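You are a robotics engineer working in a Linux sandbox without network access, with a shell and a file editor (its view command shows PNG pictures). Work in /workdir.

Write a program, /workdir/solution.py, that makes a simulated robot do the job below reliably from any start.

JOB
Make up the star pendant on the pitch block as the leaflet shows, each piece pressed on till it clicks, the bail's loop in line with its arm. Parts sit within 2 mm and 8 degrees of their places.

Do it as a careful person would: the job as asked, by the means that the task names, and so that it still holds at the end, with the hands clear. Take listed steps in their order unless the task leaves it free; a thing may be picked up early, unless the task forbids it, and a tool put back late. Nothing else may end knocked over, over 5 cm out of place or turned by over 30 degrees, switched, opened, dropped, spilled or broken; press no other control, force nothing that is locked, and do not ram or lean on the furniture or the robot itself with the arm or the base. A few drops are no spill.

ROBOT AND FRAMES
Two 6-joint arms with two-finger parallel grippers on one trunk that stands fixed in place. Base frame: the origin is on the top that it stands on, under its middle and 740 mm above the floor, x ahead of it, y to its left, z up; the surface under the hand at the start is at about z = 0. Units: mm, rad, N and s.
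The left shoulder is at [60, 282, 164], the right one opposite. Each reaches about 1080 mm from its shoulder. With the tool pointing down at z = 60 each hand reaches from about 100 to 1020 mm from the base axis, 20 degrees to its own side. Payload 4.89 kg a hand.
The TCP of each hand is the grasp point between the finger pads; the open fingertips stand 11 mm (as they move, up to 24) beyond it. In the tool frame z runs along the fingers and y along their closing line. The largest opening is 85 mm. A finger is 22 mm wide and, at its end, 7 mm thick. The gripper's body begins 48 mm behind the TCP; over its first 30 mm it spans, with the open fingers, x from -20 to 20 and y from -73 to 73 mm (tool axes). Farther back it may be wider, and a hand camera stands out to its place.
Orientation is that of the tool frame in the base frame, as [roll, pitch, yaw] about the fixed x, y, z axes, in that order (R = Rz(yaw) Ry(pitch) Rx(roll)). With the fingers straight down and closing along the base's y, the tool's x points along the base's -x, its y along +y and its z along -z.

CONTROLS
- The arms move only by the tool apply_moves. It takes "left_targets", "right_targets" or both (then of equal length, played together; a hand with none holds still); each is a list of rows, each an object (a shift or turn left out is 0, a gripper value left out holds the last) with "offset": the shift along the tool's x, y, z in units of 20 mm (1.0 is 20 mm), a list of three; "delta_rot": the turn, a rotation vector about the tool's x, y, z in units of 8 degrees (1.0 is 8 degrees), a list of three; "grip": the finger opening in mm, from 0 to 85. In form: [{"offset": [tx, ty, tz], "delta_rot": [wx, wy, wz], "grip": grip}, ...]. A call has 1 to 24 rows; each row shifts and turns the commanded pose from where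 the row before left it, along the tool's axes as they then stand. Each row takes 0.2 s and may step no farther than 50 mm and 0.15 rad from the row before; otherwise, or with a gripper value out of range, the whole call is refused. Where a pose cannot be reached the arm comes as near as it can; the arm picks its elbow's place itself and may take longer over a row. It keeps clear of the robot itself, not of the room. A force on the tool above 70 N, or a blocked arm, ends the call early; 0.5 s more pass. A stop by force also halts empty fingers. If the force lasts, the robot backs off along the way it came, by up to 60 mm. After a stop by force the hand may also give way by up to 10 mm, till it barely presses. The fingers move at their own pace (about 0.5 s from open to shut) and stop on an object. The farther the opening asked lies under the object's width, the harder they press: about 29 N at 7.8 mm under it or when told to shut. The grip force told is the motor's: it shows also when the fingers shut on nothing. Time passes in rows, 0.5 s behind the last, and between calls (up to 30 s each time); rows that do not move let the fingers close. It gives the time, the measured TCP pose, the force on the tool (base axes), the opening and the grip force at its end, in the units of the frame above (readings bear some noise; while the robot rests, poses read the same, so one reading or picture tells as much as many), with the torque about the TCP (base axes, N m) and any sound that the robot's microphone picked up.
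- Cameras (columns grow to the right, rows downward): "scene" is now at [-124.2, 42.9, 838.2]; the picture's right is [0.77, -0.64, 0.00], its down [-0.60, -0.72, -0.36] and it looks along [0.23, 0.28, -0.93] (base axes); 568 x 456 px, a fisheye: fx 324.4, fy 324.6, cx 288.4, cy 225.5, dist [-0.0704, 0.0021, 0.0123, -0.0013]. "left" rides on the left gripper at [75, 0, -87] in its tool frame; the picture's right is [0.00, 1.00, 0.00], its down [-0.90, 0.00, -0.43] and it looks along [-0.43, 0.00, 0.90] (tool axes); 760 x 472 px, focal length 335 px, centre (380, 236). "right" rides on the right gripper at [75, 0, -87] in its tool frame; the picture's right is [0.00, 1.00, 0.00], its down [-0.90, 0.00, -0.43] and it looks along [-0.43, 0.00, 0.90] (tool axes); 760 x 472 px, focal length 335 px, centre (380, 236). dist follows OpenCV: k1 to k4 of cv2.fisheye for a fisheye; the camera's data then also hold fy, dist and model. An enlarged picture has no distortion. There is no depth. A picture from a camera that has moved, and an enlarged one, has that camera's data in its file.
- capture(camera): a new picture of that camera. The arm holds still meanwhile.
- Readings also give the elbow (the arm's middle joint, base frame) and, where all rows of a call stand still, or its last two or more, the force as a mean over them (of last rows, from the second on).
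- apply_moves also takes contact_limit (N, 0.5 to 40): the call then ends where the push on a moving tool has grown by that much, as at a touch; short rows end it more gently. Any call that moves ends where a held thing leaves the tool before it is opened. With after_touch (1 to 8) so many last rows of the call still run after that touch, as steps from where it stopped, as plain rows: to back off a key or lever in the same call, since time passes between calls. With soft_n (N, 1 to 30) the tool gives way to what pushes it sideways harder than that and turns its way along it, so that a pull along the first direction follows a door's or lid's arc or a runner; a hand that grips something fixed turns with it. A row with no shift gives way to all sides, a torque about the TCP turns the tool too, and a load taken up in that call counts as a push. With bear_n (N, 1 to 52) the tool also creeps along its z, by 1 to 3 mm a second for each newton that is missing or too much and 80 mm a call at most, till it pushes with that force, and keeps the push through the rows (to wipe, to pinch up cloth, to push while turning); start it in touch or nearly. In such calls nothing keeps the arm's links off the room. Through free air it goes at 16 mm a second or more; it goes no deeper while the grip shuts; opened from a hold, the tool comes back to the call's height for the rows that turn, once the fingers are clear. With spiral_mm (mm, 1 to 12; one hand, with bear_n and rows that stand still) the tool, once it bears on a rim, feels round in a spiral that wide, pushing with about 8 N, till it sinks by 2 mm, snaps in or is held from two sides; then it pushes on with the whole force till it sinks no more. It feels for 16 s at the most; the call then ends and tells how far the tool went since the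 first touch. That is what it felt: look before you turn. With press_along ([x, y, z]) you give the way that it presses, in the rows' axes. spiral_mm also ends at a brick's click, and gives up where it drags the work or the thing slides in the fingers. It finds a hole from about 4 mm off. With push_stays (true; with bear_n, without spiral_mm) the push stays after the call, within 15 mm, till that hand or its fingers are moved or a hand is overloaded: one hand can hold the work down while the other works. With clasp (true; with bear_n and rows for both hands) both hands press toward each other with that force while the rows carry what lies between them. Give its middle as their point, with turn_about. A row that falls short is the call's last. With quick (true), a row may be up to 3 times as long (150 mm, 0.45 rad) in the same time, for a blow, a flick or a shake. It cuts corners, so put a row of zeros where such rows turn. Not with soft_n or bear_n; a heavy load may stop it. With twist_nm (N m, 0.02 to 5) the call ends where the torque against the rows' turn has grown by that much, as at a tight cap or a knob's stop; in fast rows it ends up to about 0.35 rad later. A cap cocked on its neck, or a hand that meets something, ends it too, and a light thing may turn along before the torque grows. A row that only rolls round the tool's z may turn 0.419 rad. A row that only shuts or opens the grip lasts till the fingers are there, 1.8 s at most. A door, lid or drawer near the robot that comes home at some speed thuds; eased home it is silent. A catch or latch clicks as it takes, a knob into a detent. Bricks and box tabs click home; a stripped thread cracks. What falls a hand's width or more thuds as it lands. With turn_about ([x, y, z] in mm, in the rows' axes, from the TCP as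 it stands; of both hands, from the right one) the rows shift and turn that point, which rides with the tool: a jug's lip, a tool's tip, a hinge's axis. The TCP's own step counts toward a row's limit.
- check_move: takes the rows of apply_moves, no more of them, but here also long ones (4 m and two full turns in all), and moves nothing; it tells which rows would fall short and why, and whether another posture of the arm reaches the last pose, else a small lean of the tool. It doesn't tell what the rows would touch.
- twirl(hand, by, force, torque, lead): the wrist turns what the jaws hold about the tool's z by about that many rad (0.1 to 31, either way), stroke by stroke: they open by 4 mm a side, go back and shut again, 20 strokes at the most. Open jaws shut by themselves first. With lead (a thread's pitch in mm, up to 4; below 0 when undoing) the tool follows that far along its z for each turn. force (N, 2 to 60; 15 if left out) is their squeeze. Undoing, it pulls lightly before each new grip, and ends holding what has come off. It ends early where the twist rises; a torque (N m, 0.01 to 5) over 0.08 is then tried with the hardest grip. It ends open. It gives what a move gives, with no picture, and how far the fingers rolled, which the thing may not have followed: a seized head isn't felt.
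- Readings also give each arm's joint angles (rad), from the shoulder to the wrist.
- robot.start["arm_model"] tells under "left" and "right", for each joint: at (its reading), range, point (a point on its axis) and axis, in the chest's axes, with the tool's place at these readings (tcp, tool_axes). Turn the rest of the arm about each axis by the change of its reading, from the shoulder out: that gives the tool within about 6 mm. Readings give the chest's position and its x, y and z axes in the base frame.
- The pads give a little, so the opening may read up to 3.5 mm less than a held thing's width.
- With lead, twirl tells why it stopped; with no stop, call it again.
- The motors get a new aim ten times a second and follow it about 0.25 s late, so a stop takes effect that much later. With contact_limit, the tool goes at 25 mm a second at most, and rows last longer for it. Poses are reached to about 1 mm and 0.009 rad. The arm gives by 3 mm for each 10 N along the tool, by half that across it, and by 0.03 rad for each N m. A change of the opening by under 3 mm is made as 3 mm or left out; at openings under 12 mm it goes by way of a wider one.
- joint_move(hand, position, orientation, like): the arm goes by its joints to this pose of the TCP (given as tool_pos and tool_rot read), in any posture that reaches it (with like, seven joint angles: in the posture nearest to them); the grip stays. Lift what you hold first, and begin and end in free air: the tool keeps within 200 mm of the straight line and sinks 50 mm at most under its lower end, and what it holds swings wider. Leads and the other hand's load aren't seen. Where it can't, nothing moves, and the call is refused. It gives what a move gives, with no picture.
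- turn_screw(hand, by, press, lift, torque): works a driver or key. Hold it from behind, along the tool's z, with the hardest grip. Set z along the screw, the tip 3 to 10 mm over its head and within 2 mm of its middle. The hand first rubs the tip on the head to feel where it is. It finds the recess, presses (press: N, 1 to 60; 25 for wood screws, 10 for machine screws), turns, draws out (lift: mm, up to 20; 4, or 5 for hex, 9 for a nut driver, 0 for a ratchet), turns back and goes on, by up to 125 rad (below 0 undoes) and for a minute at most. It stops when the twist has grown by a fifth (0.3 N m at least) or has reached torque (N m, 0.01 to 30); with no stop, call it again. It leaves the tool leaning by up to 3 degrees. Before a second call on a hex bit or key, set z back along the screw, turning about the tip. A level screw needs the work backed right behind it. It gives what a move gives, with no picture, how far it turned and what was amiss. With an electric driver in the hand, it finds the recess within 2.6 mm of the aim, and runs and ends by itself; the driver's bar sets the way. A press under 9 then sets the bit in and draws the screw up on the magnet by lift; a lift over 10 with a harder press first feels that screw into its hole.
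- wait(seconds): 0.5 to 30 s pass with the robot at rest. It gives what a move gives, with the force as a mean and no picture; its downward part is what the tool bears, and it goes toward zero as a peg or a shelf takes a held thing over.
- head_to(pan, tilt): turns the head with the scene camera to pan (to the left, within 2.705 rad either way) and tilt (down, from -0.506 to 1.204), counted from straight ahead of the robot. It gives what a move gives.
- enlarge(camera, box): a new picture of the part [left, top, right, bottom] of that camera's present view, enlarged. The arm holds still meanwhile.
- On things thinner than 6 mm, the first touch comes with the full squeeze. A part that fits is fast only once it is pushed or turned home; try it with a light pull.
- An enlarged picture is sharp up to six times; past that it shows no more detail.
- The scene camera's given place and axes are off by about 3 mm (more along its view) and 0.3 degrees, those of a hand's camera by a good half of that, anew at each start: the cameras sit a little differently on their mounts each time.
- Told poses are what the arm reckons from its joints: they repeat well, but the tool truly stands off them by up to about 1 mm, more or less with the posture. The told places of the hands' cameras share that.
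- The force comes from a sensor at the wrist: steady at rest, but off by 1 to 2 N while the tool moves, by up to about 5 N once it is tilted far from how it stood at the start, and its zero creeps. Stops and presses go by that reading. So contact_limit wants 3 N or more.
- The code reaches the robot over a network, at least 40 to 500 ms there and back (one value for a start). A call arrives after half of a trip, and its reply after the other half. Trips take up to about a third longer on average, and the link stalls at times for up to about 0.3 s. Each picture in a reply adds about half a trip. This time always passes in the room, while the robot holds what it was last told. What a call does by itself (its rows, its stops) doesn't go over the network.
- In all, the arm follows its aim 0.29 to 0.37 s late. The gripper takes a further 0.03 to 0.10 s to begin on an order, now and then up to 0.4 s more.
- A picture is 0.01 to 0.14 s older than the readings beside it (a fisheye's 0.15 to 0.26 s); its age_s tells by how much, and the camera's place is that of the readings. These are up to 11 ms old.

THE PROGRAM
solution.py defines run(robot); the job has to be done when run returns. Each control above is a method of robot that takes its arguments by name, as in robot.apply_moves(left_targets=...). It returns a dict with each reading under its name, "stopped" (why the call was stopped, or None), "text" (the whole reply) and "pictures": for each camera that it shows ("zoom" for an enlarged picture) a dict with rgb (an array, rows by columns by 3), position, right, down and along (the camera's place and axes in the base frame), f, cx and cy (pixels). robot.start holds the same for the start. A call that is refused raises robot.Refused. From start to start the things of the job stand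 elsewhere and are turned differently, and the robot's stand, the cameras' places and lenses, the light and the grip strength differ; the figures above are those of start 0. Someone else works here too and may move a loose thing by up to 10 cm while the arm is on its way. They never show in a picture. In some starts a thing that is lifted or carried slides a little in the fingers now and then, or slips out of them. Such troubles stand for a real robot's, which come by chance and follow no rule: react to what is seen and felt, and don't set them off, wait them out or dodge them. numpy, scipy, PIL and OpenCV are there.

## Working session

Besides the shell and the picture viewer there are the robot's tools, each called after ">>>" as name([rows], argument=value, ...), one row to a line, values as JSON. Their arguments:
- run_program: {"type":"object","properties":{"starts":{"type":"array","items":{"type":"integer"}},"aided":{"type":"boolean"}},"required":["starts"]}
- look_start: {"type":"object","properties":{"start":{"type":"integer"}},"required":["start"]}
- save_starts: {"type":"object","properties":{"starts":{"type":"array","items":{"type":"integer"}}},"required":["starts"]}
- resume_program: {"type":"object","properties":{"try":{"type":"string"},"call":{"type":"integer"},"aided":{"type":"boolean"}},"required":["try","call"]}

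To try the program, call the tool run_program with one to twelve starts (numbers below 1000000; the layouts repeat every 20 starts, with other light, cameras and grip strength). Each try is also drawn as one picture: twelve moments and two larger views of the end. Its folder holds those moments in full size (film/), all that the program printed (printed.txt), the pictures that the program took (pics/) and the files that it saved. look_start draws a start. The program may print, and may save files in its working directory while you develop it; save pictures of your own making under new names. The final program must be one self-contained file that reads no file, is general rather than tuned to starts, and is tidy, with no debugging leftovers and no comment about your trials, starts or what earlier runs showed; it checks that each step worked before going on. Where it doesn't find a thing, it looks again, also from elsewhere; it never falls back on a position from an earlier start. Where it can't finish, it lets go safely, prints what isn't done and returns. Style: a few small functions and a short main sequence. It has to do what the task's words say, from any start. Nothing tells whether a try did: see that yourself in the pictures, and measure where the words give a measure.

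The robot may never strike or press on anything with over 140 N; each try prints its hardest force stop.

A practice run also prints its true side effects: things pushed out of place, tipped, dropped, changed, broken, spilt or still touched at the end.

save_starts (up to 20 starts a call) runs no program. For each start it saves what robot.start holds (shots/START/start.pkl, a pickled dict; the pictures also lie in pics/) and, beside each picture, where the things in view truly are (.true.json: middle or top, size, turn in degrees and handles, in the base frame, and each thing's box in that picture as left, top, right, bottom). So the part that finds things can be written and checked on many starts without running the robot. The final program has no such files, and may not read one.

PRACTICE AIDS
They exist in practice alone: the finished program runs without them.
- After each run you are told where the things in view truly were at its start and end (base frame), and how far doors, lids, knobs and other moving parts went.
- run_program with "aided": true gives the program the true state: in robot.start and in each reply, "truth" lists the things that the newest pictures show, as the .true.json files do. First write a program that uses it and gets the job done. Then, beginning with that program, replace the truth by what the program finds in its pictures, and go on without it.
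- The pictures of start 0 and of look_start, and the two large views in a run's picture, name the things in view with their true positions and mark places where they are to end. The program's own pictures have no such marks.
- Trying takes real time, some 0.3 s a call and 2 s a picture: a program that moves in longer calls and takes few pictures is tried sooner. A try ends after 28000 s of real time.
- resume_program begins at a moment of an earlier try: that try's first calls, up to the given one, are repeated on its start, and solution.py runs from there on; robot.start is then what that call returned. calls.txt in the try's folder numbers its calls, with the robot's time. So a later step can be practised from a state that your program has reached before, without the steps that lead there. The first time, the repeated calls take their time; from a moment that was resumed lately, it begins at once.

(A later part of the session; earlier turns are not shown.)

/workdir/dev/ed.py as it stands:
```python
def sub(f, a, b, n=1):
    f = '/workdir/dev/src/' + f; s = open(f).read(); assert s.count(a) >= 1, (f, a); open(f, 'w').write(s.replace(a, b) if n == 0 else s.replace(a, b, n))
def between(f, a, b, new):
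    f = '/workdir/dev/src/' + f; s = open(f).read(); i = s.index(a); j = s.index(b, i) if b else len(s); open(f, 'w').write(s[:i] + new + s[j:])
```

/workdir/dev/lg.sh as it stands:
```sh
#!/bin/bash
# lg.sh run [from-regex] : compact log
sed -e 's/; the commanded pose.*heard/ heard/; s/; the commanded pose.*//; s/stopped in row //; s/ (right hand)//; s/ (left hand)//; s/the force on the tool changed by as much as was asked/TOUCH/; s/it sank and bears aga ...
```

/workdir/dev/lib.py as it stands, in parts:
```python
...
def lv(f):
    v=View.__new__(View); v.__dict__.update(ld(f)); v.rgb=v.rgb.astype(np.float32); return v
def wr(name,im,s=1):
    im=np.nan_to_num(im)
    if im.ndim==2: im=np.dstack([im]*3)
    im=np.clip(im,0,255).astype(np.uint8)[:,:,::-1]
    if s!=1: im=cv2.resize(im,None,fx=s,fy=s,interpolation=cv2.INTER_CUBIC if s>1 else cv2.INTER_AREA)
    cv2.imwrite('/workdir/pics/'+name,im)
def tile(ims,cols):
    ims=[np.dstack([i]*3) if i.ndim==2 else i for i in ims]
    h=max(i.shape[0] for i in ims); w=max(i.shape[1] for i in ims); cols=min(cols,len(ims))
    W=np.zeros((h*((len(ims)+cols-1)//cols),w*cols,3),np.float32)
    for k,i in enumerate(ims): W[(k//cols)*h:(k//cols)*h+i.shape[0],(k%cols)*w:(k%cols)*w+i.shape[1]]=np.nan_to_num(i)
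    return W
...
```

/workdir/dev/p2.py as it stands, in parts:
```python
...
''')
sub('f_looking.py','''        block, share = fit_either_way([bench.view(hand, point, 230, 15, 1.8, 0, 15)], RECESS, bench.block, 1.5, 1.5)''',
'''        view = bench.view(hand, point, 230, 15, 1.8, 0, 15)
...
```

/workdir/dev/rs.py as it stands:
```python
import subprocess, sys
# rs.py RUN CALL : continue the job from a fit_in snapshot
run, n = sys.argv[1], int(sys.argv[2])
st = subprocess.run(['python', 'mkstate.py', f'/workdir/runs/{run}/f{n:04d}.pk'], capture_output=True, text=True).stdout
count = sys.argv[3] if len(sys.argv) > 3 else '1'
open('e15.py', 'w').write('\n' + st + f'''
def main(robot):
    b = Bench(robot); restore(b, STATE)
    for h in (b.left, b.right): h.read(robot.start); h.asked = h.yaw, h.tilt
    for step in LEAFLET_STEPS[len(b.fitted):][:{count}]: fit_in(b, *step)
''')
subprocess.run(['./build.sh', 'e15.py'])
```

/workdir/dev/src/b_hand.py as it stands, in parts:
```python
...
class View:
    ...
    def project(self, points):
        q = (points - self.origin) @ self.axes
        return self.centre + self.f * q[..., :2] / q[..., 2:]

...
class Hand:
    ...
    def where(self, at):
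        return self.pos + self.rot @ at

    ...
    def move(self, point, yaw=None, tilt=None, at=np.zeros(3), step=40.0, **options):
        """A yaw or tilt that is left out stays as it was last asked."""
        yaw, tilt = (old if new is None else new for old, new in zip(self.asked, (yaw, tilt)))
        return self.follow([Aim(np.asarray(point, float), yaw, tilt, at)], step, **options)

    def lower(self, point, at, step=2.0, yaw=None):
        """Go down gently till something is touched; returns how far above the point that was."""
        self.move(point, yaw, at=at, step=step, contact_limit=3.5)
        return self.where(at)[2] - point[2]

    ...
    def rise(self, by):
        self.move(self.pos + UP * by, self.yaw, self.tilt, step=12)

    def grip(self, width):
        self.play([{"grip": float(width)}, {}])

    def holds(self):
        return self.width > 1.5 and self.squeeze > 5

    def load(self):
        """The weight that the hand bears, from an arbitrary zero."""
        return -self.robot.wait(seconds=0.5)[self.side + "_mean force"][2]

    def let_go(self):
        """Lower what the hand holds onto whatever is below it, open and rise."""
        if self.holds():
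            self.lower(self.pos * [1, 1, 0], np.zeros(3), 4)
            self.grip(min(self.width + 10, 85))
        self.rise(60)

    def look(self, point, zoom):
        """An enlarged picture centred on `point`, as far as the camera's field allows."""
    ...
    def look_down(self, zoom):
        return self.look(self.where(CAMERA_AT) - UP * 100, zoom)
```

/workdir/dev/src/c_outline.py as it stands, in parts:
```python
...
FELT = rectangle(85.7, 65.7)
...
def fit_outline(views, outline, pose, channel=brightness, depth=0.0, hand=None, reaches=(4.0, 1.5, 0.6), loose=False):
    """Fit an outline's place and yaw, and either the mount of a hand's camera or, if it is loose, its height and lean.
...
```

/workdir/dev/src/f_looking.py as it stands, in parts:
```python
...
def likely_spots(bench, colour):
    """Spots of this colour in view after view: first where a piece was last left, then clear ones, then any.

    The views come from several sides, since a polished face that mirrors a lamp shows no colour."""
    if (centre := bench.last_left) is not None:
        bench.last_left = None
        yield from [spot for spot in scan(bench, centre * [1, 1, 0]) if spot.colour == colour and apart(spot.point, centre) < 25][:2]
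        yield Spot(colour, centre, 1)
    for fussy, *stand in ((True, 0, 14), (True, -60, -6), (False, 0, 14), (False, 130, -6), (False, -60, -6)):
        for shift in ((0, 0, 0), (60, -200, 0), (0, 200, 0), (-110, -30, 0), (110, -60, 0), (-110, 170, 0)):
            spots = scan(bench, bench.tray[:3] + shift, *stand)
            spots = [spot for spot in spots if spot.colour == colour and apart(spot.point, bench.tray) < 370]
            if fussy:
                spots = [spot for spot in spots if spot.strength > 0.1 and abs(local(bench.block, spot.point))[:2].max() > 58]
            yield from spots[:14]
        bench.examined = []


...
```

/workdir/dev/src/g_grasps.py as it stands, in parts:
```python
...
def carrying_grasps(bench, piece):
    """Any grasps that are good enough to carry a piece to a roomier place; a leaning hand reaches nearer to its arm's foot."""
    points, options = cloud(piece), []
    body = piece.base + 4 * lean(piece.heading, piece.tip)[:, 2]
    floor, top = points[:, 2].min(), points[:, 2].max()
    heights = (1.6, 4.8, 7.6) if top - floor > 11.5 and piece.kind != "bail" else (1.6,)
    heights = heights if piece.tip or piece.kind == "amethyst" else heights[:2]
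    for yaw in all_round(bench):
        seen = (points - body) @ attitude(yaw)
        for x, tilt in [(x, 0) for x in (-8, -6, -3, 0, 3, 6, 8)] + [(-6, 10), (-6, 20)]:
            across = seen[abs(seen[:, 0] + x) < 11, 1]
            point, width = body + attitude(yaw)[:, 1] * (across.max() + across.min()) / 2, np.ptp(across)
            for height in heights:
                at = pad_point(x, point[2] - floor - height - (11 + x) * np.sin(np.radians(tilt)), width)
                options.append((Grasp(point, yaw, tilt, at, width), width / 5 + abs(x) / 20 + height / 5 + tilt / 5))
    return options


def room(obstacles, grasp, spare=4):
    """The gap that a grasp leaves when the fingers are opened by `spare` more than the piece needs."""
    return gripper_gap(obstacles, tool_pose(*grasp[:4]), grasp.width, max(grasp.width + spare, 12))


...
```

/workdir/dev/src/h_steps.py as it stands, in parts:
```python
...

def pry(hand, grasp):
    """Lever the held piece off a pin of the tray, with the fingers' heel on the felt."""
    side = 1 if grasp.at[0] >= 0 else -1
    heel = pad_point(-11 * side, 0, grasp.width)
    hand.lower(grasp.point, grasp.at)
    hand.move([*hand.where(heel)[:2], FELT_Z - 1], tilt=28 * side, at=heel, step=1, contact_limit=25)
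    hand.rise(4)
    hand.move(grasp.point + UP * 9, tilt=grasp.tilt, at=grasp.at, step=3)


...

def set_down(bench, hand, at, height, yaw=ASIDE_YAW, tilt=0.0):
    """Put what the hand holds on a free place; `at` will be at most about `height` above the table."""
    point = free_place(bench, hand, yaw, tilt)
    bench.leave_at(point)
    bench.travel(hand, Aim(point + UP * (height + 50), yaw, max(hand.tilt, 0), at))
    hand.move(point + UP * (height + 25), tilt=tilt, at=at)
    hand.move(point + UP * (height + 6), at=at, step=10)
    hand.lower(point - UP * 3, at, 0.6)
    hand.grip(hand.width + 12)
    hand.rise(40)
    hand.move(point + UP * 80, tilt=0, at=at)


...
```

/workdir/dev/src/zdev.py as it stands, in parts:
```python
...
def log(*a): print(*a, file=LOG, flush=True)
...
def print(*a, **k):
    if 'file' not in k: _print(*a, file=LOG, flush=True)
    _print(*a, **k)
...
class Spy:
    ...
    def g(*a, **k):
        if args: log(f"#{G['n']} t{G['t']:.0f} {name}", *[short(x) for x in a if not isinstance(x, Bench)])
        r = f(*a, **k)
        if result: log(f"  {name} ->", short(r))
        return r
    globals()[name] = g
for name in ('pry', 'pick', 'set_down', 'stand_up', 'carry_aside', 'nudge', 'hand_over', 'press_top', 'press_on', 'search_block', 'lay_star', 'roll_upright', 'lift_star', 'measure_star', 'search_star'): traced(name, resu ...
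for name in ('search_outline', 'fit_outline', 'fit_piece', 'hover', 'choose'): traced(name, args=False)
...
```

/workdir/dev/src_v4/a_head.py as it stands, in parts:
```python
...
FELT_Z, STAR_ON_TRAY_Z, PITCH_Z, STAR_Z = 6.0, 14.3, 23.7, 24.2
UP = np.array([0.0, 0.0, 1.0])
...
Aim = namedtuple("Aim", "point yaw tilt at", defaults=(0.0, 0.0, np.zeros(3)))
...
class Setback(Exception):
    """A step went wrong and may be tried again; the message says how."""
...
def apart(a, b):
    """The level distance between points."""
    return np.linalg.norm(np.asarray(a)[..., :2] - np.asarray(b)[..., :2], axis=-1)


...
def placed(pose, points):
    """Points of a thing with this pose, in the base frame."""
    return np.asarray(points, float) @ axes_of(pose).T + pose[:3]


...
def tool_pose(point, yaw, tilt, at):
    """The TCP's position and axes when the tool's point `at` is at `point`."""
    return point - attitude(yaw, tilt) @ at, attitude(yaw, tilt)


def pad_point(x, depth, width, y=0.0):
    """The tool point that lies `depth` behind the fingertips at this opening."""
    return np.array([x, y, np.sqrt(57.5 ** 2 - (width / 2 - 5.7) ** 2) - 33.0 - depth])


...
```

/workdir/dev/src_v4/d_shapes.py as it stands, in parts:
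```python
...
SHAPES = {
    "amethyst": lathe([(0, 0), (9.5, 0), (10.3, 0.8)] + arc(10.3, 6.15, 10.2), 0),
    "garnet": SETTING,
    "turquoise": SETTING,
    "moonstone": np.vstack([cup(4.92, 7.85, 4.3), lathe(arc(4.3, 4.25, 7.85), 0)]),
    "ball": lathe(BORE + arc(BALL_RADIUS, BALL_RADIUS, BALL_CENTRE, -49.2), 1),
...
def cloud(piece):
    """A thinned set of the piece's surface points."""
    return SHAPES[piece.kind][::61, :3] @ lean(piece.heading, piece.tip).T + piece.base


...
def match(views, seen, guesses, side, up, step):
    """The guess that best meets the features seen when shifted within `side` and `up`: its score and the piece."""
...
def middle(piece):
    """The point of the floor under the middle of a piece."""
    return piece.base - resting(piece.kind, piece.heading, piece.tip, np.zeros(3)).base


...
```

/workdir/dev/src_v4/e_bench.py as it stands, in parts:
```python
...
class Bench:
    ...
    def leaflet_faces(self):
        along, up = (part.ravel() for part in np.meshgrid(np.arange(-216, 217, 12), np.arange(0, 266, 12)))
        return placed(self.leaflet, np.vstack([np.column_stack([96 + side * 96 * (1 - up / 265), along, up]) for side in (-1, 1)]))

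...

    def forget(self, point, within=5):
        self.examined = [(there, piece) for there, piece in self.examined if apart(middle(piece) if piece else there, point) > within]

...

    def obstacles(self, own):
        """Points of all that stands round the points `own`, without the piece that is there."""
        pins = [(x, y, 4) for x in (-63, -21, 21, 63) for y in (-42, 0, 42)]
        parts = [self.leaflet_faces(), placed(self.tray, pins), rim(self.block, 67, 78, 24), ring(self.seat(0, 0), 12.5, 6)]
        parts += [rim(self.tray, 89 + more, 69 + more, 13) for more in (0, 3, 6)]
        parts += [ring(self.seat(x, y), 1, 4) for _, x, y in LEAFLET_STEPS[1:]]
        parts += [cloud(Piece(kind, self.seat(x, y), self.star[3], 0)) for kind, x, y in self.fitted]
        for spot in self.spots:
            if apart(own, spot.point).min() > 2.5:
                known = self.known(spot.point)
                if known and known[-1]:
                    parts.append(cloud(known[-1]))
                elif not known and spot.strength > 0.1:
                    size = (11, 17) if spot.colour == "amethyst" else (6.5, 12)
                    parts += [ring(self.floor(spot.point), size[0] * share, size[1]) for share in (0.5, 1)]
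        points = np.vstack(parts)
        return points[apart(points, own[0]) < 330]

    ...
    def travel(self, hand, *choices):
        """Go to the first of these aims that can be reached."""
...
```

```bash
cd /workdir/dev && ./lg.sh 029_start236 | grep -v -e check: -e fit_ -e "TRUTH None" -e scan -e choose -e bear_n | cut -c1-170 | head -130
```

```text
=== #0 t0 turquoise (-25, 0)
 #1 r grip 30 pos [316.1, 115.7, 76.4] F [-0.7, 0.4, 0.1] w 30.4 
#17 identify turquoise [ 242.29 -156.27 6. ] -> (turquoise, [ 242.79 -156.07 6. ], 0, 0) TRUTH ('turquoise setting', [243.0, -156.0, 12.0], -130.0, 0)
#17 t469 nudge (turquoise, [ 242.79 -156.07 6. ], 0, 0)
 #18 r grip 0 pos [249.0, -155.9, 84.4] F [-0.6, -0.5, -0.2] w 0.0 
 #22 r {'cl': 4} pos [238.2, -170.1, 46.4] F [-0.7, -0.3, 0.4] w 0.0 
 #23 r {'cl': 3.5} pos [238.0, -170.4, 37.8] F [-0.1, -0.9, 0.0] w 0.0 
 #24 r {'cl': 10} pos [243.1, -149.5, 37.8] F [-0.6, -0.2, 0.0] w 0.0 
 #26 r grip 30 pos [242.7, -148.8, 82.6] F [0.1, -0.1, -0.5] w 30.1 
#41 identify turquoise [ 246.47 -139.39 6. ] -> (turquoise, [ 247.57 -138.89 6. ], 0, 0) TRUTH ('turquoise setting', [248.0, -139.0, 12.0], -128.0, 0)
#42 t504 pick (turquoise, [ 247.57 -138.89 6. ], 0, 0) ([ 247.57 -138.89 6. ], -0.00, 0, [ 2. 0. 26.5], 12.00)
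 #43 r grip 16 pos [248.1, -133.0, 84.8] F [0.6, -0.2, -0.1] w 16.0 
 #47 mean [0.0, 0.14, -0.54]
 #48 r {'cl': 3.5} pos [250.1, -138.9, 32.1] F [0.3, -0.6, 0.3] w 16.0 
 #49 r grip 0 pos [250.1, -138.9, 32.1] F [0.8, -0.4, -0.1] w 12.1 
 #51 mean [0.5, -0.05, 0.1]
#52 t520 press_on right turquoise (-25, 0) [ 2.56 0. 26.1 ]
 hover -> ([322.66 169.67 24.2 ], 83.11)
 #56 r {'cl': 3.5} pos [322.9, 172.4, 59.3] F [0.6, -0.4, -0.3] w 12.1 
 #57 r {'cl': 3.5} pos [322.8, 172.4, 51.1] F [0.5, -0.3, -0.1] w 12.1 
 #63 r grip 18 pos [322.7, 172.7, 47.7] F [-0.1, -1.8, 2.7] w 17.6 
=== #64 t540 moonstone (0, -41)
 #65 r grip 30 pos [322.6, 172.6, 78.5] F [-0.1, -1.3, -0.8] w 29.5 
#80 identify silver [ 331.45 -128.15 6. ] -> (ball, [ 331.65 -129.1 6. ], 0, 0) TRUTH ('drilled silver ball', [332.0, -129.0, 10.0], -160.0, 0)
#92 identify silver [332.44 -30.89 6. ] -> (ball, [332.59 -31.39 6. ], 0, 0) TRUTH ('drilled silver ball', [333.0, -31.0, 10.0], -90.0, 0)
#104 identify silver [ 281.83 -142.04 6. ] -> (ball, [ 281.93 -142.84 6. ], 0, 0) TRUTH ('drilled silver ball', [282.0, -143.0, 10.0], 113.0, 0)
#116 identify silver [258.51 -97.38 6. ] -> (ball, [258.91 -98.63 6. ], 0, 0) TRUTH ('drilled silver ball', [259.0, -98.0, 10.0], -124.0, 0)
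#129 identify silver [254.31 25.71 0. ] -> (moonstone, [255.1 32.25 4.92], 271.50, 90) TRUTH ('moonstone setting', [255.0, 26.0, 5.0], 2.0, 90)
#130 t604 pick (moonstone, [255.1 32.25 4.92], 271.50, 90) ([255.23 28.25 4.92], 89.89, 0, [ 8. 0. 21.18], 9.97)
 #131 r grip 20 pos [260.8, 27.3, 80.0] F [-0.3, -1.0, 0.1] w 19.6 
 #135 mean [0.25, -0.48, -0.55]
 #136 r {'cl': 3.5} pos [254.8, 36.7, 26.7] F [-0.6, -0.1, 0.2] w 19.6 
 #137 r grip 0 pos [254.8, 36.7, 26.6] F [-0.8, 0.0, 0.0] w 9.5 
 #139 mean [-0.25, -0.5, -0.52]
#140 t623 carry_aside (moonstone, [255.1 32.25 4.92], 271.50, 90) ([255.23 28.25 4.92], 89.89, 0, [ 8.53 -0. 21.65], 9.97)
#140 t623 set_down right [ 8.53 -0. 21.65] 4.92 28.39 0
 #145 r {'cl': 3.5} pos [388.3, -306.1, 26.7] F [-0.2, -0.9, 0.1] w 9.5 14: TOUCH 
 #146 r grip 22 pos [388.3, -306.1, 26.7] F [-0.1, -1.1, -0.3] w 21.6 
 #149 r grip 30 pos [387.4, -306.1, 101.6] F [-0.7, -0.9, 0.2] w 29.5 
#164 identify silver [ 375.98 -312.59 0. ] -> (moonstone, [ 384.05 -308.96 4.92], 208.50, 90) TRUTH ('moonstone setting', [379.0, -312.0, 5.0], -60.0, 90)
#165 t648 pick (moonstone, [ 384.05 -308.96 4.92], 208.50, 90) ([ 380.54 -310.87 4.92], 28.50, 0, [-9.7 0. 21.17], 9.85)
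 #166 r grip 20 pos [378.6, -306.1, 78.1] F [-0.7, -0.2, -0.6] w 19.6 
 #170 mean [-0.19, -0.62, -0.49]
 #171 r {'cl': 3.5} pos [372.4, -314.9, 26.2] F [1.0, -0.6, -0.4] w 19.6 
 #172 r grip 0 pos [372.5, -314.9, 26.0] F [0.4, 0.2, 2.0] w 9.5 
 #174 mean [-0.08, -0.5, -0.5]
#175 t668 stand_up (moonstone, [ 384.05 -308.96 4.92], 208.50, 90) ([ 380.54 -310.87 4.92], 28.50, 0, [-8.98 -0. 21.08], 9.85)
#175 t668 set_down right [-8.98 -0. 21.08] 5.34
 #180 r {'cl': 3.5} pos [348.1, -364.7, 21.8] F [-2.0, 2.0, -1.0] w 9.5 13: TOUCH 
 #181 r grip 22 pos [347.2, -364.9, 22.1] F [-1.6, 2.2, -1.3] w 21.6 
 #184 r grip 30 pos [336.6, -341.6, 100.9] F [-0.3, -0.9, -0.9] w 29.5 
#199 identify silver [ 341.18 -351.29 0. ] -> (moonstone, [ 342.58 -352.34 0. ], 0, 0) TRUTH ('moonstone setting', [343.0, -352.0, 6.0], -81.0, 0)
#200 t699 pick (moonstone, [ 342.58 -352.34 0. ], 0, 0) ([ 342.58 -352.34 0. ], -15.11, 0, [ 2. 0. 26.49], 9.85)
 #201 r grip 20 pos [343.1, -357.6, 78.1] F [0.2, -0.8, -0.6] w 19.6 
 #205 mean [0.02, -0.73, -0.19]
 #206 r {'cl': 3.5} pos [344.3, -352.4, 25.5] F [0.3, -0.4, -0.5] w 19.6 
 #207 r grip 0 pos [344.3, -352.4, 25.5] F [0.5, -0.3, -0.6] w 10.1 
 #209 mean [-0.48, -0.09, -1.5]
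#209 t716 pry right ([ 342.58 -352.34 0. ], -15.11, 0, [ 2. 0. 26.49], 9.85)
 #210 r {'cl': 3.5} pos [343.9, -352.5, 26.4] F [0.5, -0.1, -0.2] w 10.1 
 #211 r {'cl': 25} pos [356.4, -355.4, 31.5] F [-1.6, 0.8, 0.7] w 10.1 
 #214 mean [0.34, 0.07, -0.63]
Trying again: the moonstone stuck to the tray
#215 t728 set_down right [ 0. 0. 24.5] 10
 #220 r {'cl': 3.5} pos [380.1, -290.0, 26.0] F [-0.4, -0.6, -0.3] w 10.1 
 #221 r {'cl': 3.5} pos [380.1, -289.8, 25.6] F [0.2, -0.5, -0.4] w 10.1 3: TOUCH 
 #222 r grip 22 pos [380.2, -289.9, 25.6] F [-0.3, -0.3, -0.8] w 21.6 
 #225 r grip 30 pos [380.1, -290.0, 104.6] F [0.4, -0.4, -1.0] w 29.5 
#240 identify silver [ 379.05 -287.19 0. ] -> (moonstone, [ 379.35 -288.29 0. ], 0, 0) TRUTH ('moonstone setting', [380.0, -288.0, 6.0], -132.0, 0)
#241 t757 pick (moonstone, [ 379.35 -288.29 0. ], 0, 0) ([ 379.35 -288.29 0. ], -30.11, 0, [ 2. 0. 26.49], 9.85)
 #242 r grip 20 pos [380.4, -293.2, 78.7] F [-0.2, 0.2, -0.9] w 19.6 
 #246 mean [0.64, -0.29, -0.18]
 #247 r {'cl': 3.5} pos [381.4, -289.1, 26.0] F [-0.1, -0.5, -0.2] w 19.6 
 #248 r grip 0 pos [381.4, -289.1, 26.0] F [-0.1, -0.3, -0.4] w 9.5 
 #250 mean [-0.41, -0.73, -1.44]
#250 t775 pry right ([ 379.35 -288.29 0. ], -30.11, 0, [ 2. 0. 26.49], 9.85)
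 #251 r {'cl': 3.5} pos [381.1, -289.1, 26.9] F [-0.4, -0.5, -0.2] w 9.5 
 #252 r {'cl': 25} pos [392.5, -295.2, 32.3] F [-2.3, 0.2, -0.3] w 9.5 
 #255 mean [-0.3, -0.88, -0.59]
Trying again: the moonstone stuck to the tray
#256 t787 set_down right [ 0. 0. 24.49] 10
 #261 r {'cl': 3.5} pos [379.6, -349.8, 25.9] F [0.2, -0.9, 0.1] w 9.5 
 #262 r {'cl': 3.5} pos [379.6, -349.8, 25.9] F [0.2, -1.2, 0.2] w 9.5 3: TOUCH 
 #263 r grip 22 pos [379.6, -349.8, 25.9] F [0.1, -1.0, -0.3] w 21.6 
 #266 r grip 30 pos [380.1, -350.2, 104.1] F [-0.1, -1.5, -1.2] w 29.5 
#281 identify silver [ 377.76 -347.13 0. ] -> (moonstone, [ 378.96 -348.03 0. ], 0, 0) TRUTH ('moonstone setting', [379.0, -348.0, 6.0], -168.0, 0)
#282 t816 pick (moonstone, [ 378.96 -348.03 0. ], 0, 0) ([ 378.96 -348.03 0. ], -15.11, 0, [ 2. 0. 26.49], 9.85)
 #283 r grip 20 pos [380.1, -353.5, 79.7] F [0.5, 0.2, -0.8] w 19.6 
 #287 mean [0.57, -0.61, -0.27]
 #288 r {'cl': 3.5} pos [381.1, -348.5, 26.7] F [0.4, -0.8, -0.7] w 19.6 
 #289 r grip 0 pos [381.2, -348.5, 26.7] F [-0.2, -0.6, -0.4] w 10.1 
 #291 mean [0.27, -1.08, -1.4]
#291 t833 pry right ([ 378.96 -348.03 0. ], -15.11, 0, [ 2. 0. 26.49], 9.85)
 #292 r {'cl': 3.5} pos [381.2, -348.5, 26.9] F [0.5, -1.0, 0.0] w 10.1 6: TOUCH 
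 #293 r {'cl': 25} pos [393.9, -351.8, 31.7] F [-2.1, 0.0, 1.5] w 10.1 
 #296 mean [-0.18, -0.67, -0.81]
Trying again: the moonstone stuck to the tray
#297 t845 set_down right [ 0. 0. 24.5] 10
 #302 r {'cl': 3.5} pos [380.5, -290.3, 27.0] F [-0.6, -0.7, 1.8] w 10.1 
 #303 r {'cl': 3.5} pos [380.5, -290.3, 27.0] F [0.0, -0.8, -0.7] w 10.1 3: TOUCH 
 #304 r grip 22 pos [380.5, -290.3, 27.0] F [0.2, -0.8, -1.2] w 21.6 
 #307 r grip 30 pos [379.3, -290.2, 104.4] F [0.4, -0.9, -1.3] w 29.5 
#322 identify silver [ 378.17 -287.01 0. ] -> (moonstone, [ 379.22 -288.21 0. ], 0, 0) TRUTH ('moonstone setting', [379.0, -288.0, 6.0], 140.0, 0)
#323 t874 pick (moonstone, [ 379.22 -288.21 0. ], 0, 0) ([ 379.22 -288.21 0. ], -0.11, 0, [ 2. 0. 26.49], 9.85)
 #324 r grip 20 pos [379.8, -293.7, 78.6] F [-0.1, -0.6, -0.7] w 19.6 
 #328 mean [0.36, -0.32, -0.19]
 #329 r {'cl': 3.5} pos [381.4, -288.7, 26.8] F [0.9, -0.6, -0.1] w 19.6 
 #330 r grip 0 pos [381.4, -288.7, 26.7] F [0.7, -0.5, 0.1] w 10.1 
 #332 mean [-0.35, -0.68, -0.93]
#333 t893 press_on right moonstone (0, -41) [ 2.24 0. 26.69]
 hover -> ([278.89 150.07 24.2 ], 172.70)
 #338 r {'cl': 3.5} pos [277.0, 149.8, 60.1] F [0.2, -0.8, -0.1] w 10.1 
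 #339 r {'cl': 3.5} pos [276.8, 150.0, 51.2] F [-0.6, -0.3, 0.0] w 10.1 
 #345 r grip 16 pos [276.3, 150.2, 49.2] F [0.0, -0.5, -0.1] w 15.7 
=== #346 t916 ball (0, 41)
 #347 r grip 30 pos [276.2, 149.7, 78.3] F [0.0, -0.5, -1.0] w 30.1 
#363 identify silver [ 332.3 -128.7 6. ] -> (ball, [ 332.1 -129.2 6. ], 0, 0) TRUTH ('drilled silver ball', [332.0, -129.0, 10.0], -160.0, 0)
#364 t934 pick (ball, [ 332.1 -129.2 6. ], 0, 0) ([ 332.1 -129.2 6. ], -30.05, 0, [ 2. 0. 26.1], 9.90)
 #365 r grip 20 pos [334.2, -135.1, 85.4] F [0.1, -0.6, -1.1] w 20.0 
 #369 mean [0.29, -0.43, -0.47]
 #370 r {'cl': 3.5} pos [333.2, -130.3, 32.7] F [0.2, -0.9, -0.5] w 20.0 
 #371 r grip 0 pos [333.6, -129.9, 37.8] F [-1.5, -1.7, 12.7] w 0.0 
 #372 r pos [332.6, -130.4, 40.9] F [0.7, -0.9, -1.5] w 0.0 2: the held thing left the tool 
 #373 mean [0.53, -0.84, -1.24]
Trying again: the fingers did not get the ball
 #375 r grip 30 pos [332.4, -130.3, 78.3] F [0.4, -1.1, -0.8] w 30.1 
#390 identify silver [ 331.63 -128.77 6. ] -> (ball, [ 331.88 -129.02 6. ], 0, 0) TRUTH ('drilled silver ball', [332.0, -129.0, 10.0], -160.0, 0)
#391 t967 pick (ball, [ 331.88 -129.02 6. ], 0, 0) ([ 331.88 -129.02 6. ], -30.02, 0, [ 2. 0. 26.1], 9.90)
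 #392 r grip 20 pos [332.5, -134.5, 84.6] F [0.3, -0.2, -0.9] w 20.0 
 #396 mean [-0.08, -0.31, -0.26]
```

```bash
cd /workdir/dev && python - <<'E'
from lib import *
tray=np.array([302.56,-75.73,6,-90.2])
ims=[]
fs=sorted(glob.glob('/workdir/runs/026_start235/v*.pk'))+sorted(glob.glob('/workdir/runs/027_start235/v*.pk'))
t0=None
for f in fs:
    v=lv(f)
    t,s=fit_outline([v],FELT,tray,darkness,reaches=(4,1.5))
    if t0 is None: t0=t
    tl,sl=fit_outline([v],FELT,tray,darkness,reaches=(9,4,1.5),loose=True)
    print(f[-20:],v.origin[2].round(1),t,round(s,2),round(fit_outline([v],FELT,t0,darkness,reaches=[1.0])[1],2),'loose',tl,round(sl,2))
    im=v.rgb.copy()
    for p in v.project(placed(t0,FELT[0])): 
        if np.isfinite(p).all() and abs(p).max()<2000: cv2.circle(im,tuple(int(x) for x in p),1,(0,255,0),-1)
    ims.append(im)
wr('w.png',tile([ims[0],ims[2],ims[3],ims[5]],2),0.8)
E
./lg.sh 029_start236 | grep -v -e check: -e fit_ -e "TRUTH None" -e scan -e choose -e bear_n -e mean | cut -c1-170 | sed -n '/^#391/,$p' | grep -A6 "pick (ball" | head -70
```

```text
26_start235/v0011.pk 118.0 [303.15 -72.78   6.   -90.61] 0.38 0.38 loose [302.29 -74.08   7.31 -90.81   0.21  -0.33] 0.5
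26_start235/v0014.pk 119.2 [301.81 -71.46   6.   -90.06] 0.39 0.36 loose [301.69 -73.92   7.83 -91.07   0.72  -0.6 ] 0.5
26_start235/v0017.pk 122.4 [302.66 -73.54   6.   -93.11] 0.22 0.13 loose [300.19 -73.15   9.88 -92.14   1.78  -0.65] 0.5
26_start235/v0020.pk 127.2 [300.49 -75.21   6.   -88.57] 0.11 0.05 loose [302.62 -75.78   9.94 -66.83  69.91  -0.19] 0.0
26_start235/v0023.pk 137.8 [303.97 -79.11   6.   -91.48] 0.07 0.04 loose [ 273.26  -94.81   48.15 -102.18  -14.52  -15.07] 0.19
27_start235/v0023.pk 130.1 [300.13 -71.88   6.   -92.61] 0.49 0.22 loose [300.04 -71.63   5.93 -92.61  -0.17  -0.13] 0.5
#391 t967 pick (ball, [ 331.88 -129.02 6. ], 0, 0) ([ 331.88 -129.02 6. ], -30.02, 0, [ 2. 0. 26.1], 9.90)
 #392 r grip 20 pos [332.5, -134.5, 84.6] F [0.3, -0.2, -0.9] w 20.0 
 #397 r {'cl': 3.5} pos [333.4, -129.8, 31.8] F [0.1, -0.7, 0.5] w 20.0 
 #398 r grip 0 pos [333.4, -129.8, 32.9] F [0.4, -0.9, 0.3] w 9.5 
#401 t986 press_on right ball (0, 41) [ 1.62 -0. 26.91]
 hover -> ([360.35 140.48 24.2 ], -6.91)
 #405 r {'cl': 3.5} pos [362.1, 140.5, 59.1] F [0.6, -0.7, -0.5] w 9.5 
--
#430 t1018 pick (ball, [332.88 -31.2 6. ], 0, 0) ([332.88 -31.2 6. ], 37.49, 0, [ 2. 0. 26.1], 9.90)
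 #431 r grip 20 pos [334.0, -37.4, 85.0] F [0.8, -0.6, -1.5] w 19.6 
 #436 r {'cl': 3.5} pos [334.8, -30.4, 32.3] F [-0.1, -0.4, -1.1] w 19.6 
 #437 r grip 0 pos [335.0, -30.3, 34.1] F [0.4, -1.5, 2.5] w 8.8 
 #438 r pos [335.0, -30.4, 40.3] F [0.4, -1.1, -1.3] w 0.0 2: the held thing left the tool 
Trying again: the fingers did not get the ball
 #441 r grip 30 pos [334.7, -30.5, 77.3] F [0.9, -0.7, -0.8] w 30.1 
--
#457 t1049 pick (ball, [ 282.06 -143.1 6. ], 0, 0) ([ 282.06 -143.1 6. ], 89.88, 0, [ 2. 0. 26.1], 9.90)
 #458 r grip 20 pos [283.6, -135.9, 84.8] F [0.2, 0.2, -0.9] w 20.0 
 #464 r {'cl': 3.5} pos [281.3, -141.5, 31.2] F [0.1, -1.0, -0.6] w 20.0 
 #465 r grip 0 pos [281.3, -141.5, 31.1] F [0.3, -0.8, -0.6] w 9.2 
#468 t1070 press_on right ball (41, 0) [ 1.6 -0. 25.1]
 hover -> ([314.94 104.43 24.2 ], -96.51)
 #473 r {'cl': 3.5} pos [314.9, 102.4, 58.3] F [-0.4, -0.9, -0.1] w 9.2 
--
#523 t1141 pick (ball, [332.78 -30.66 6. ], 0, 0) ([332.78 -30.66 6. ], 37.48, 0, [ 2. 0. 26.1], 9.90)
 #524 r grip 20 pos [332.3, -36.5, 84.1] F [-0.6, 0.0, -0.4] w 20.0 
 #529 r {'cl': 3.5} pos [334.1, -29.3, 31.7] F [-0.1, -0.6, -0.9] w 20.0 
 #530 r grip 0 pos [334.2, -29.3, 31.6] F [0.3, 0.6, -0.1] w 10.1 
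#532 t1157 pry right ([332.78 -30.66 6. ], 37.48, 0, [ 2. 0. 26.1], 9.90)
 #533 r {'cl': 3.5} pos [334.4, -29.3, 32.4] F [-0.3, -0.8, -1.0] w 10.1 
 #534 r {'cl': 25} pos [344.5, -21.2, 32.4] F [-1.7, -0.9, 5.5] w 10.1 
--
#564 t1199 pick (ball, [ 380.27 -307.05 0. ], 0, 0) ([ 380.27 -307.05 0. ], 52.48, 0, [ 2. 0. 26.1], 9.90)
 #565 r grip 20 pos [380.4, -313.6, 78.7] F [0.6, -0.4, -1.0] w 19.6 
 #570 r {'cl': 3.5} pos [381.9, -305.0, 26.1] F [0.7, -1.0, -0.5] w 19.6 
 #571 r grip 0 pos [382.0, -304.9, 26.1] F [0.1, -0.9, -0.7] w 9.2 
#573 t1214 pry right ([ 380.27 -307.05 0. ], 52.48, 0, [ 2. 0. 26.1], 9.90)
 #574 r {'cl': 3.5} pos [381.7, -305.8, 26.1] F [-0.7, 0.3, -0.5] w 9.2 
 #575 r {'cl': 25} pos [389.4, -295.4, 31.7] F [-1.5, -0.2, 0.9] w 9.2 
--
#605 t1257 pick (ball, [ 378.85 -366.7 0. ], 0, 0) ([ 378.85 -366.7 0. ], -22.52, 0, [ 2. 0. 26.1], 9.90)
 #606 r grip 20 pos [380.1, -372.7, 80.2] F [0.6, -0.6, -1.6] w 20.3 
 #611 r {'cl': 3.5} pos [380.1, -367.6, 26.3] F [0.3, -0.9, -0.2] w 20.3 
 #612 r grip 0 pos [380.1, -367.5, 26.2] F [0.8, -0.9, -0.5] w 9.2 
#614 t1276 pry right ([ 378.85 -366.7 0. ], -22.52, 0, [ 2. 0. 26.1], 9.90)
 #615 r {'cl': 3.5} pos [380.9, -367.5, 26.3] F [-0.2, 0.0, -0.3] w 9.2 
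 #616 r {'cl': 25} pos [391.9, -372.9, 31.9] F [-2.2, 1.0, -0.3] w 9.2 
--
#640 t1306 pick (ball, [259.06 -97.87 6. ], 0, 0) ([259.06 -97.87 6. ], 44.88, 0, [ 2. 0. 26.1], 9.90)
 #641 r grip 17 pos [259.1, -104.3, 85.6] F [-0.1, 0.0, -0.4] w 17.3 
 #646 r {'cl': 3.5} pos [260.3, -96.4, 32.6] F [0.0, -0.2, -0.3] w 17.3 
 #647 r grip 0 pos [260.4, -96.0, 37.6] F [-1.6, -1.3, 14.7] w 0.0 
 #648 r pos [259.3, -96.9, 40.5] F [0.1, 0.6, -1.2] w 0.0 2: the held thing left the tool 
Trying again: the fingers did not get the ball
 #651 r grip 30 pos [259.3, -97.0, 77.9] F [-0.2, -0.6, -1.1] w 30.1 
--
#667 t1337 pick (ball, [259.19 -97.81 6. ], 0, 0) ([259.19 -97.81 6. ], 29.96, 0, [ 2. 0. 26.1], 9.90)
 #668 r grip 20 pos [259.9, -104.0, 84.8] F [0.2, 0.2, -0.9] w 20.0 
 #673 r {'cl': 3.5} pos [261.0, -96.7, 31.8] F [-0.3, -0.5, -0.9] w 20.0 
 #674 r grip 0 pos [261.0, -96.7, 31.7] F [-0.2, -0.6, -0.8] w 9.5 
#677 t1354 press_on right ball (-41, 0) [ 2.2 -0. 25.69]
 hover -> ([324.61 185.57 24.2 ], 83.05)
 #681 r {'cl': 3.5} pos [324.4, 187.9, 59.6] F [0.9, -0.3, -1.0] w 9.5 
--
#710 t1393 pick (ball, [ 379.36 -367.34 0. ], 0, 0) ([ 379.36 -367.34 0. ], -15.05, 0, [ 2. 0. 26.1], 9.90)
 #711 r grip 20 pos [379.7, -360.0, 78.4] F [-0.5, -1.4, -0.3] w 20.3 
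 #716 r {'cl': 3.5} pos [381.3, -368.2, 25.4] F [0.7, -0.9, -1.1] w 20.0 
 #717 r grip 0 pos [381.3, -368.2, 25.4] F [1.1, -0.8, -0.8] w 9.2 
#719 t1409 pry right ([ 379.36 -367.34 0. ], -15.05, 0, [ 2. 0. 26.1], 9.90)
 #720 r {'cl': 3.5} pos [381.0, -367.9, 25.4] F [0.0, 0.0, 0.0] w 9.2 
```

View /workdir/pics/w.png

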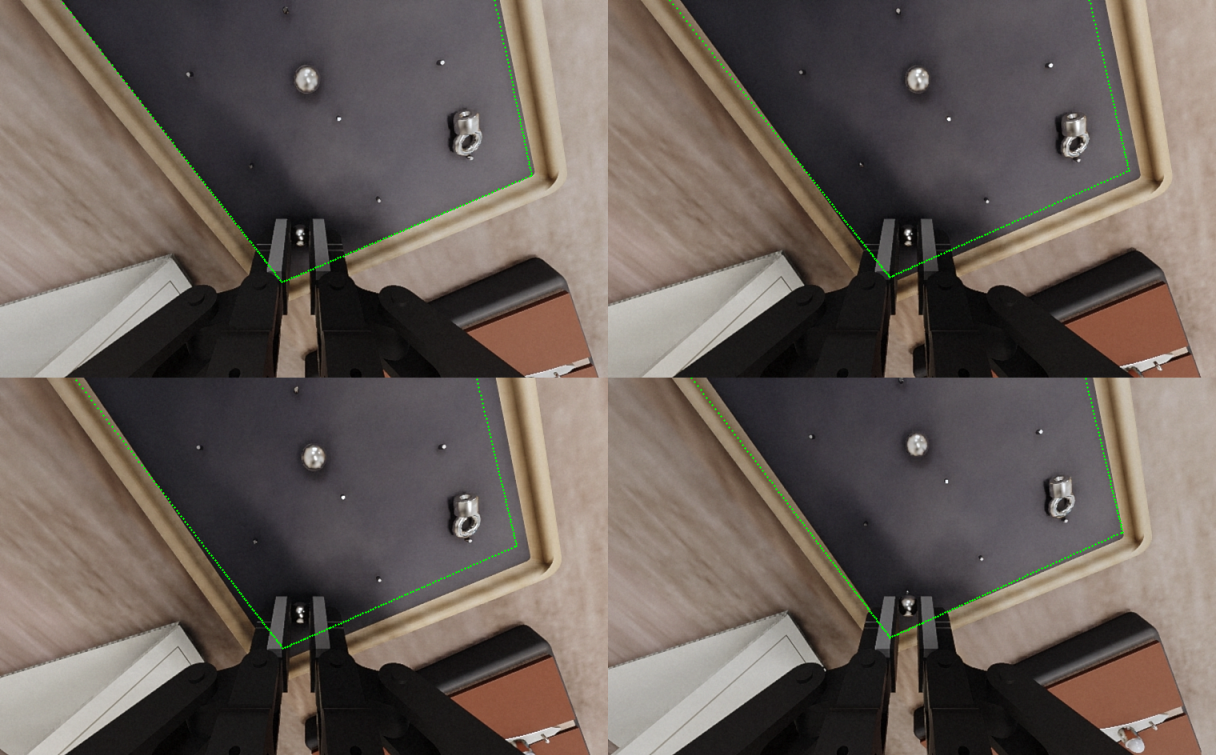

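```bash
cd /workdir/dev && cat > p1.py <<'E'
from lib import *
import re
rows=[]
for R in sorted(sum((glob.glob(f'/workdir/runs/{p}/log.txt') for p in sys.argv[1:]),[])):
    L=[l for l in open(R) if 'check:' not in l and 'mean [' not in l and 'look v' not in l and 'fit_' not in l]
    for i,l in enumerate(L):
        m=re.match(r'#(\d+) t\d+ pick \((\w+), \[(.*?)\], ([-\d.]+), ([-\d.]+)\) \(\[(.*?)\], ([-\d.]+), ([-\d.]+), \[(.*?)\], ([\d.]+)',l)
        if not m: continue
        f=lambda s: np.array(s.replace(',',' ').split(),float)
        pos,_=tool_pose(f(m[6]),float(m[7]),float(m[8]),f(m[9]))
        seg=[]
        for x in L[i+1:i+12]:
            if re.match(r'#\d+ ',x) or x.startswith('==='): break
            seg.append(x)
        low=[x for x in seg if 'contact_limit' in x]; g=[x for x in seg if 'grip 0 ' in x]
        if not low: continue
        z=f(re.search(r'pos \[(.*?)\]',low[-1])[1])[2]
        z2=f(re.search(r'pos \[(.*?)\]',g[0])[1])[2] if g else np.nan
        w=float(re.search(r' w ([\d.]+)',g[0])[1]) if g else np.nan
        bad=[x.strip() for x in seg if 'Trying' in x]
        rows.append((R.split('/')[-2][-3:],m[1],m[2],float(m[5]),float(m[8]),f(m[9])[0],z-pos[2],z2-z,w,'TOUCH' in low[-1],bad[0][14:] if bad else ''))
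for kind in SHAPES:
    r=[x for x in rows if x[2]==kind]; print(kind,len(r),'dz',np.percentile([x[6] for x in r],[5,25,50,75,95]).round(2),'touch',sum(x[9] for x in r))
for x in rows:
    if x[10] or x[7]>0.5: print(x[0],x[1],x[2],f'tip{x[3]:.0f} tilt{x[4]:.0f} x{x[5]:.0f} dz{x[6]:.1f} up{x[7]:.1f} w{x[8]}','T'*x[9],x[10][:40])
E
python p1.py '021_*' '025_*' '029_*'
```

```text
amethyst 28 dz [-0.82 -0.32  0.08  0.38  0.68] touch 0
garnet 46 dz [-0.9  -0.5  -0.05  0.3   1.1 ] touch 2
turquoise 52 dz [-1.24 -0.62 -0.28  0.33  0.94] touch 0
moonstone 59 dz [-0.91 -0.39  0.01  0.41  1.01] touch 1
ball 108 dz [-0.7  -0.4  -0.1   0.24  0.96] touch 2
bail 35 dz [-0.47 -0.08  0.13  0.42  0.88] touch 0
200 138 garnet tip0 tilt0 x2 dz2.9 upnan wnan T the fingers met something above the garn
200 464 ball tip0 tilt0 x2 dz1.0 up4.7 w0.0  the fingers did not get the ball
200 703 ball tip0 tilt0 x4 dz0.1 up0.0 w0.0  the fingers did not get the ball
204 284 turquoise tip0 tilt0 x4 dz0.1 up0.0 w0.0  the fingers did not get the turquoise
206 571 bail tip101 tilt0 x0 dz0.1 up1.6 w8.7  
213 137 garnet tip0 tilt0 x2 dz4.6 upnan wnan T the fingers met something above the garn
217 101 amethyst tip0 tilt0 x2 dz0.7 up0.0 w0.0  the fingers did not get the amethyst
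217 797 bail tip101 tilt0 x-8 dz0.0 up2.1 w8.5  
220 559 ball tip77 tilt0 x8 dz1.0 up4.8 w0.0  the fingers did not get the ball
223 441 ball tip0 tilt0 x2 dz0.7 up5.2 w0.0  the fingers did not get the ball
225 210 garnet tip0 tilt0 x2 dz-0.4 up0.0 w0.0  the fingers did not get the garnet
228 144 amethyst tip0 tilt0 x2 dz0.1 up0.0 w0.0  the fingers did not get the amethyst
228 700 bail tip101 tilt0 x-6 dz0.1 up1.8 w9.2  
230 302 moonstone tip90 tilt0 x-8 dz0.6 up0.0 w12.5  the fingers did not get the moonstone
234 365 moonstone tip90 tilt0 x-10 dz1.2 up0.8 w9.6  the fingers did not get the moonstone
234 681 bail tip101 tilt-11 x8 dz0.4 up0.7 w8.0  the fingers did not get the bail
235 1136 ball tip0 tilt0 x2 dz10.9 upnan wnan T the fingers met something above the ball
235 1540 ball tip0 tilt0 x2 dz10.8 upnan wnan T the fingers met something above the ball
236 338 turquoise tip0 tilt10 x-6 dz0.6 up1.6 w0.0  the fingers did not get the turquoise
236 364 turquoise tip0 tilt20 x-6 dz-0.6 up1.7 w0.0  the fingers did not get the turquoise
236 465 turquoise tip0 tilt20 x-6 dz0.4 up1.0 w0.0  the fingers did not get the turquoise
236 491 turquoise tip0 tilt20 x-6 dz-0.7 up1.8 w0.0  the fingers did not get the turquoise
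236 539 turquoise tip0 tilt20 x-6 dz-0.3 up1.3 w0.0  the fingers did not get the turquoise
236 590 turquoise tip0 tilt20 x-6 dz0.7 up0.9 w0.0  the fingers did not get the turquoise
238 215 turquoise tip0 tilt0 x2 dz-0.7 up0.0 w0.0  the fingers did not get the turquoise
238 309 moonstone tip90 tilt0 x0 dz1.7 upnan wnan T the fingers met something above the moon
238 677 ball tip0 tilt0 x7 dz1.7 upnan wnan  the fingers met something above the ball
238 978 bail tip101 tilt0 x8 dz0.4 up3.8 w6.8  the fingers did not get the bail
238 1016 bail tip101 tilt0 x8 dz0.4 up5.6 w3.0  the fingers did not get the bail
238 1042 bail tip101 tilt0 x8 dz0.9 up3.2 w7.6  the fingers did not get the bail
238 1066 bail tip101 tilt0 x8 dz0.1 up1.1 w9.9  
239 254 turquoise tip0 tilt0 x2 dz-0.8 up0.1 w0.0  the fingers did not get the turquoise
239 341 moonstone tip90 tilt0 x-10 dz-0.2 up0.1 w9.5  the fingers did not get the moonstone
239 868 ball tip0 tilt10 x-6 dz0.2 up1.0 w8.8  the fingers did not get the ball
239 925 ball tip0 tilt10 x-6 dz0.2 up4.4 w0.0  the fingers did not get the ball
239 1179 ball tip0 tilt10 x-6 dz1.2 up3.5 w0.0  the fingers did not get the ball
239 1440 ball tip0 tilt20 x-6 dz-0.2 up3.7 w0.0  the fingers did not get the ball
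236 364 ball tip0 tilt0 x2 dz0.6 up5.1 w0.0  the fingers did not get the ball
236 391 ball tip0 tilt0 x2 dz-0.3 up1.1 w9.5  
236 430 ball tip0 tilt0 x2 dz0.2 up1.8 w8.8  the fingers did not get the ball
236 640 ball tip0 tilt0 x2 dz0.5 up5.0 w0.0  the fingers did not get the ball
```

```bash
cd /workdir/dev && python - <<'E'
from ed import *
between('b_hand.py','    def load(self):','    def let_go','')
between('h_steps.py','def pry(','def set_down','''def tray_share(bench):
    """How much of the tray is seen to lie flat on the table."""
    return fit_outline([bench.right.look_down(1)], FELT, bench.tray, darkness, reaches=(4.0, 1.5))[1]


def lift_off_pin(bench, grasp):
    """Lift the held piece off a pin of the tray; if the tray comes along, lever with the fingers' heel on its felt."""
    hand, side, flat = bench.right, 1 if grasp.at[0] >= 0 else -1, tray_share(bench) / 2
    hand.rise(11)
    if tray_share(bench) < flat:
        heel = pad_point(-11 * side, 0, grasp.width)
        hand.lower(grasp.point, grasp.at)
        hand.move([*hand.where(heel)[:2], FELT_Z - 1], tilt=28 * side, at=heel, step=1, contact_limit=25)
        hand.rise(4)
        hand.move(grasp.point + UP * 11, tilt=grasp.tilt, at=grasp.at, step=3)
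        if tray_share(bench) < flat:
            hand.let_go()
        raise Setback("a piece stuck to a pin of the tray")


def pick(bench, piece, grasp):
    """Take a piece and lift it; returns the grasp as it turned out."""
    hand, obstacles = bench.right, bench.obstacles(cloud(piece))
    spare = next((spare for spare in (10, 7) if room(obstacles, grasp, spare) > 2), 4)
    hand.grip(max(grasp.width + spare, 12))
    bench.travel(hand, Aim(grasp.point + UP * 45, grasp.yaw, grasp.tilt, grasp.at))
    hand.move(grasp.point + UP * 22, at=grasp.at)
    bench.disturb(middle(piece), 5)
    for _ in range(3):
        above = hand.lower(grasp.point - UP * 0.2, grasp.at)
        if not 0.2 < above < 2.2:
            break
    if above > 1.5:
        hand.rise(45)
        raise Setback(f"the fingers met something above the {piece.kind}")
    hand.grip(0)
    at = hand.rot.T @ (grasp.point - hand.pos) * [1, 0, 1]
    if apart(bench.pins(), middle(piece)).min() < 7:
        lift_off_pin(bench, grasp)
    hand.rise(45)
    if not hand.holds():
        raise Setback(f"the fingers did not get the {piece.kind}")
    return grasp._replace(at=at)


''')
between('e_bench.py','    def forget(','    def obstacles','''    def disturb(self, point, within=25):
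        """Note that a piece is handled here: what was known round it no longer holds, and it is the first place to look."""
        self.handled_at = point
        self.examined = [(there, piece) for there, piece in self.examined if apart(middle(piece) if piece else there, point) > within]

    def pins(self):
        return placed(self.tray, [(x, y, 4) for x in (-63, -21, 21, 63) for y in (-42, 0, 42)])

''')
sub('e_bench.py','''        pins = [(x, y, 4) for x in (-63, -21, 21, 63) for y in (-42, 0, 42)]
        parts = [self.leaflet_faces(), placed(self.tray, pins),''','''        parts = [self.leaflet_faces(), self.pins(),''')
for f in ('e_bench.py','f_looking.py','h_steps.py'): sub(f,'last_left','handled_at',0)
sub('h_steps.py','leave_at','disturb',0)
sub('f_looking.py','where a piece was last left','where a piece was last handled')
sub('g_grasps.py','[(-6, 10), (-6, 20)]','[(-7.5, 10), (-7.5, 20)]')
sub('g_grasps.py','''            for height in heights:
                at = pad_point(x, point[2] - floor - height - (11 + x) * np.sin(np.radians(tilt)), width)''','''            for height in heights:
                at = pad_point(x, point[2] - floor - height - tilt / 60, width)''')
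sub('zdev.py',"('pry', 'pick', ","('lift_off_pin', 'pick', ")
E
grep -n "forget\|leave_at\|last_left" src/*.py; python rs.py 025_start235 453 4
```

```text
(no output)
```

>>> resume_program(try="025_start235", call=453, aided=true)

```text
start 235: the program ran to its end; ended at 1418 s after 598 calls; force stops 0; side effects: star tray b is still touched; star ball is still touched; picture: runs/030_start235/film.png
truly, at the start (base frame, mm): pitch block middle [312.0, 140.0, 12.0], turned -86.0 degrees; big silver star middle [293.0, 342.0, 17.0], turned -101.0 degrees; amethyst middle [263.0, -115.0, 15.0], turned -90.0 degrees; leaflet middle [545.0, 159.0, 133.0], turned -100.0 degrees; plate tray middle [294.0, 342.0, 7.0], turned -101.0 degrees
truly, at the end (base frame, mm): pitch block middle [312.0, 140.0, 12.0], turned -86.0 degrees; big silver star middle [313.0, 140.0, 26.0], turned -86.0 degrees; garnet setting middle [339.0, 142.0, 30.0], turned 21.0 degrees; turquoise setting middle [312.0, 165.0, 30.0], turned 18.0 degrees; drilled silver ball middle [355.0, 143.0, 28.0], turned 25.0 degrees; drilled silver ball middle [318.0, 99.0, 45.0], turned -52.0 degrees; bail middle [250.0, 132.0, 47.0], turned -31.0 degrees; stone tray middle [266.0, 75.0, 32.0], turned -133.0 degrees; leaflet middle [545.0, 159.0, 133.0], turned -100.0 degrees; plate tray middle [294.0, 342.0, 7.0], turned -101.0 degrees
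Trying again: a piece stuck to a pin of the tray
Trying again: the block was not found again
Trying again: the fingers did not get the ball
Trying again: the block was not found again
Trying again: the ball did not go into its place
Trying again: the ball did not go into its place
Trying again: the ball did not go into its place
Trying again: the ball did not go into its place
Trying again: the ball did not go into its place
Trying again: the ball did not go into its place
Trying again: the ball did not go into its place
Trying again: the ball did not go into its place
Trying again: the ball did not go into its place
Trying again: the ball did not go into its place
):][:4]: fit_in(b, *step)
                                                   ~~~~~~^^^^^^^^^^
  File "solution.py", line 1323, in fit_in
    snap(f"f{G['n']:04d}"); log(f"=== #{G['n']} t{G['t']:.0f} {kind} {place}"); _fit_in(bench, kind, *place)
                                                                                ~~~~~~~^^^^^^^^^^^^^^^^^^^^^
  File "solution.py", line 1132, in fit_in
    raise Failure(f"the {kind} could not be fitted")
<run_path>.Failure: the ball could not be fitted

calls 598 sim 1418s real 877s
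```

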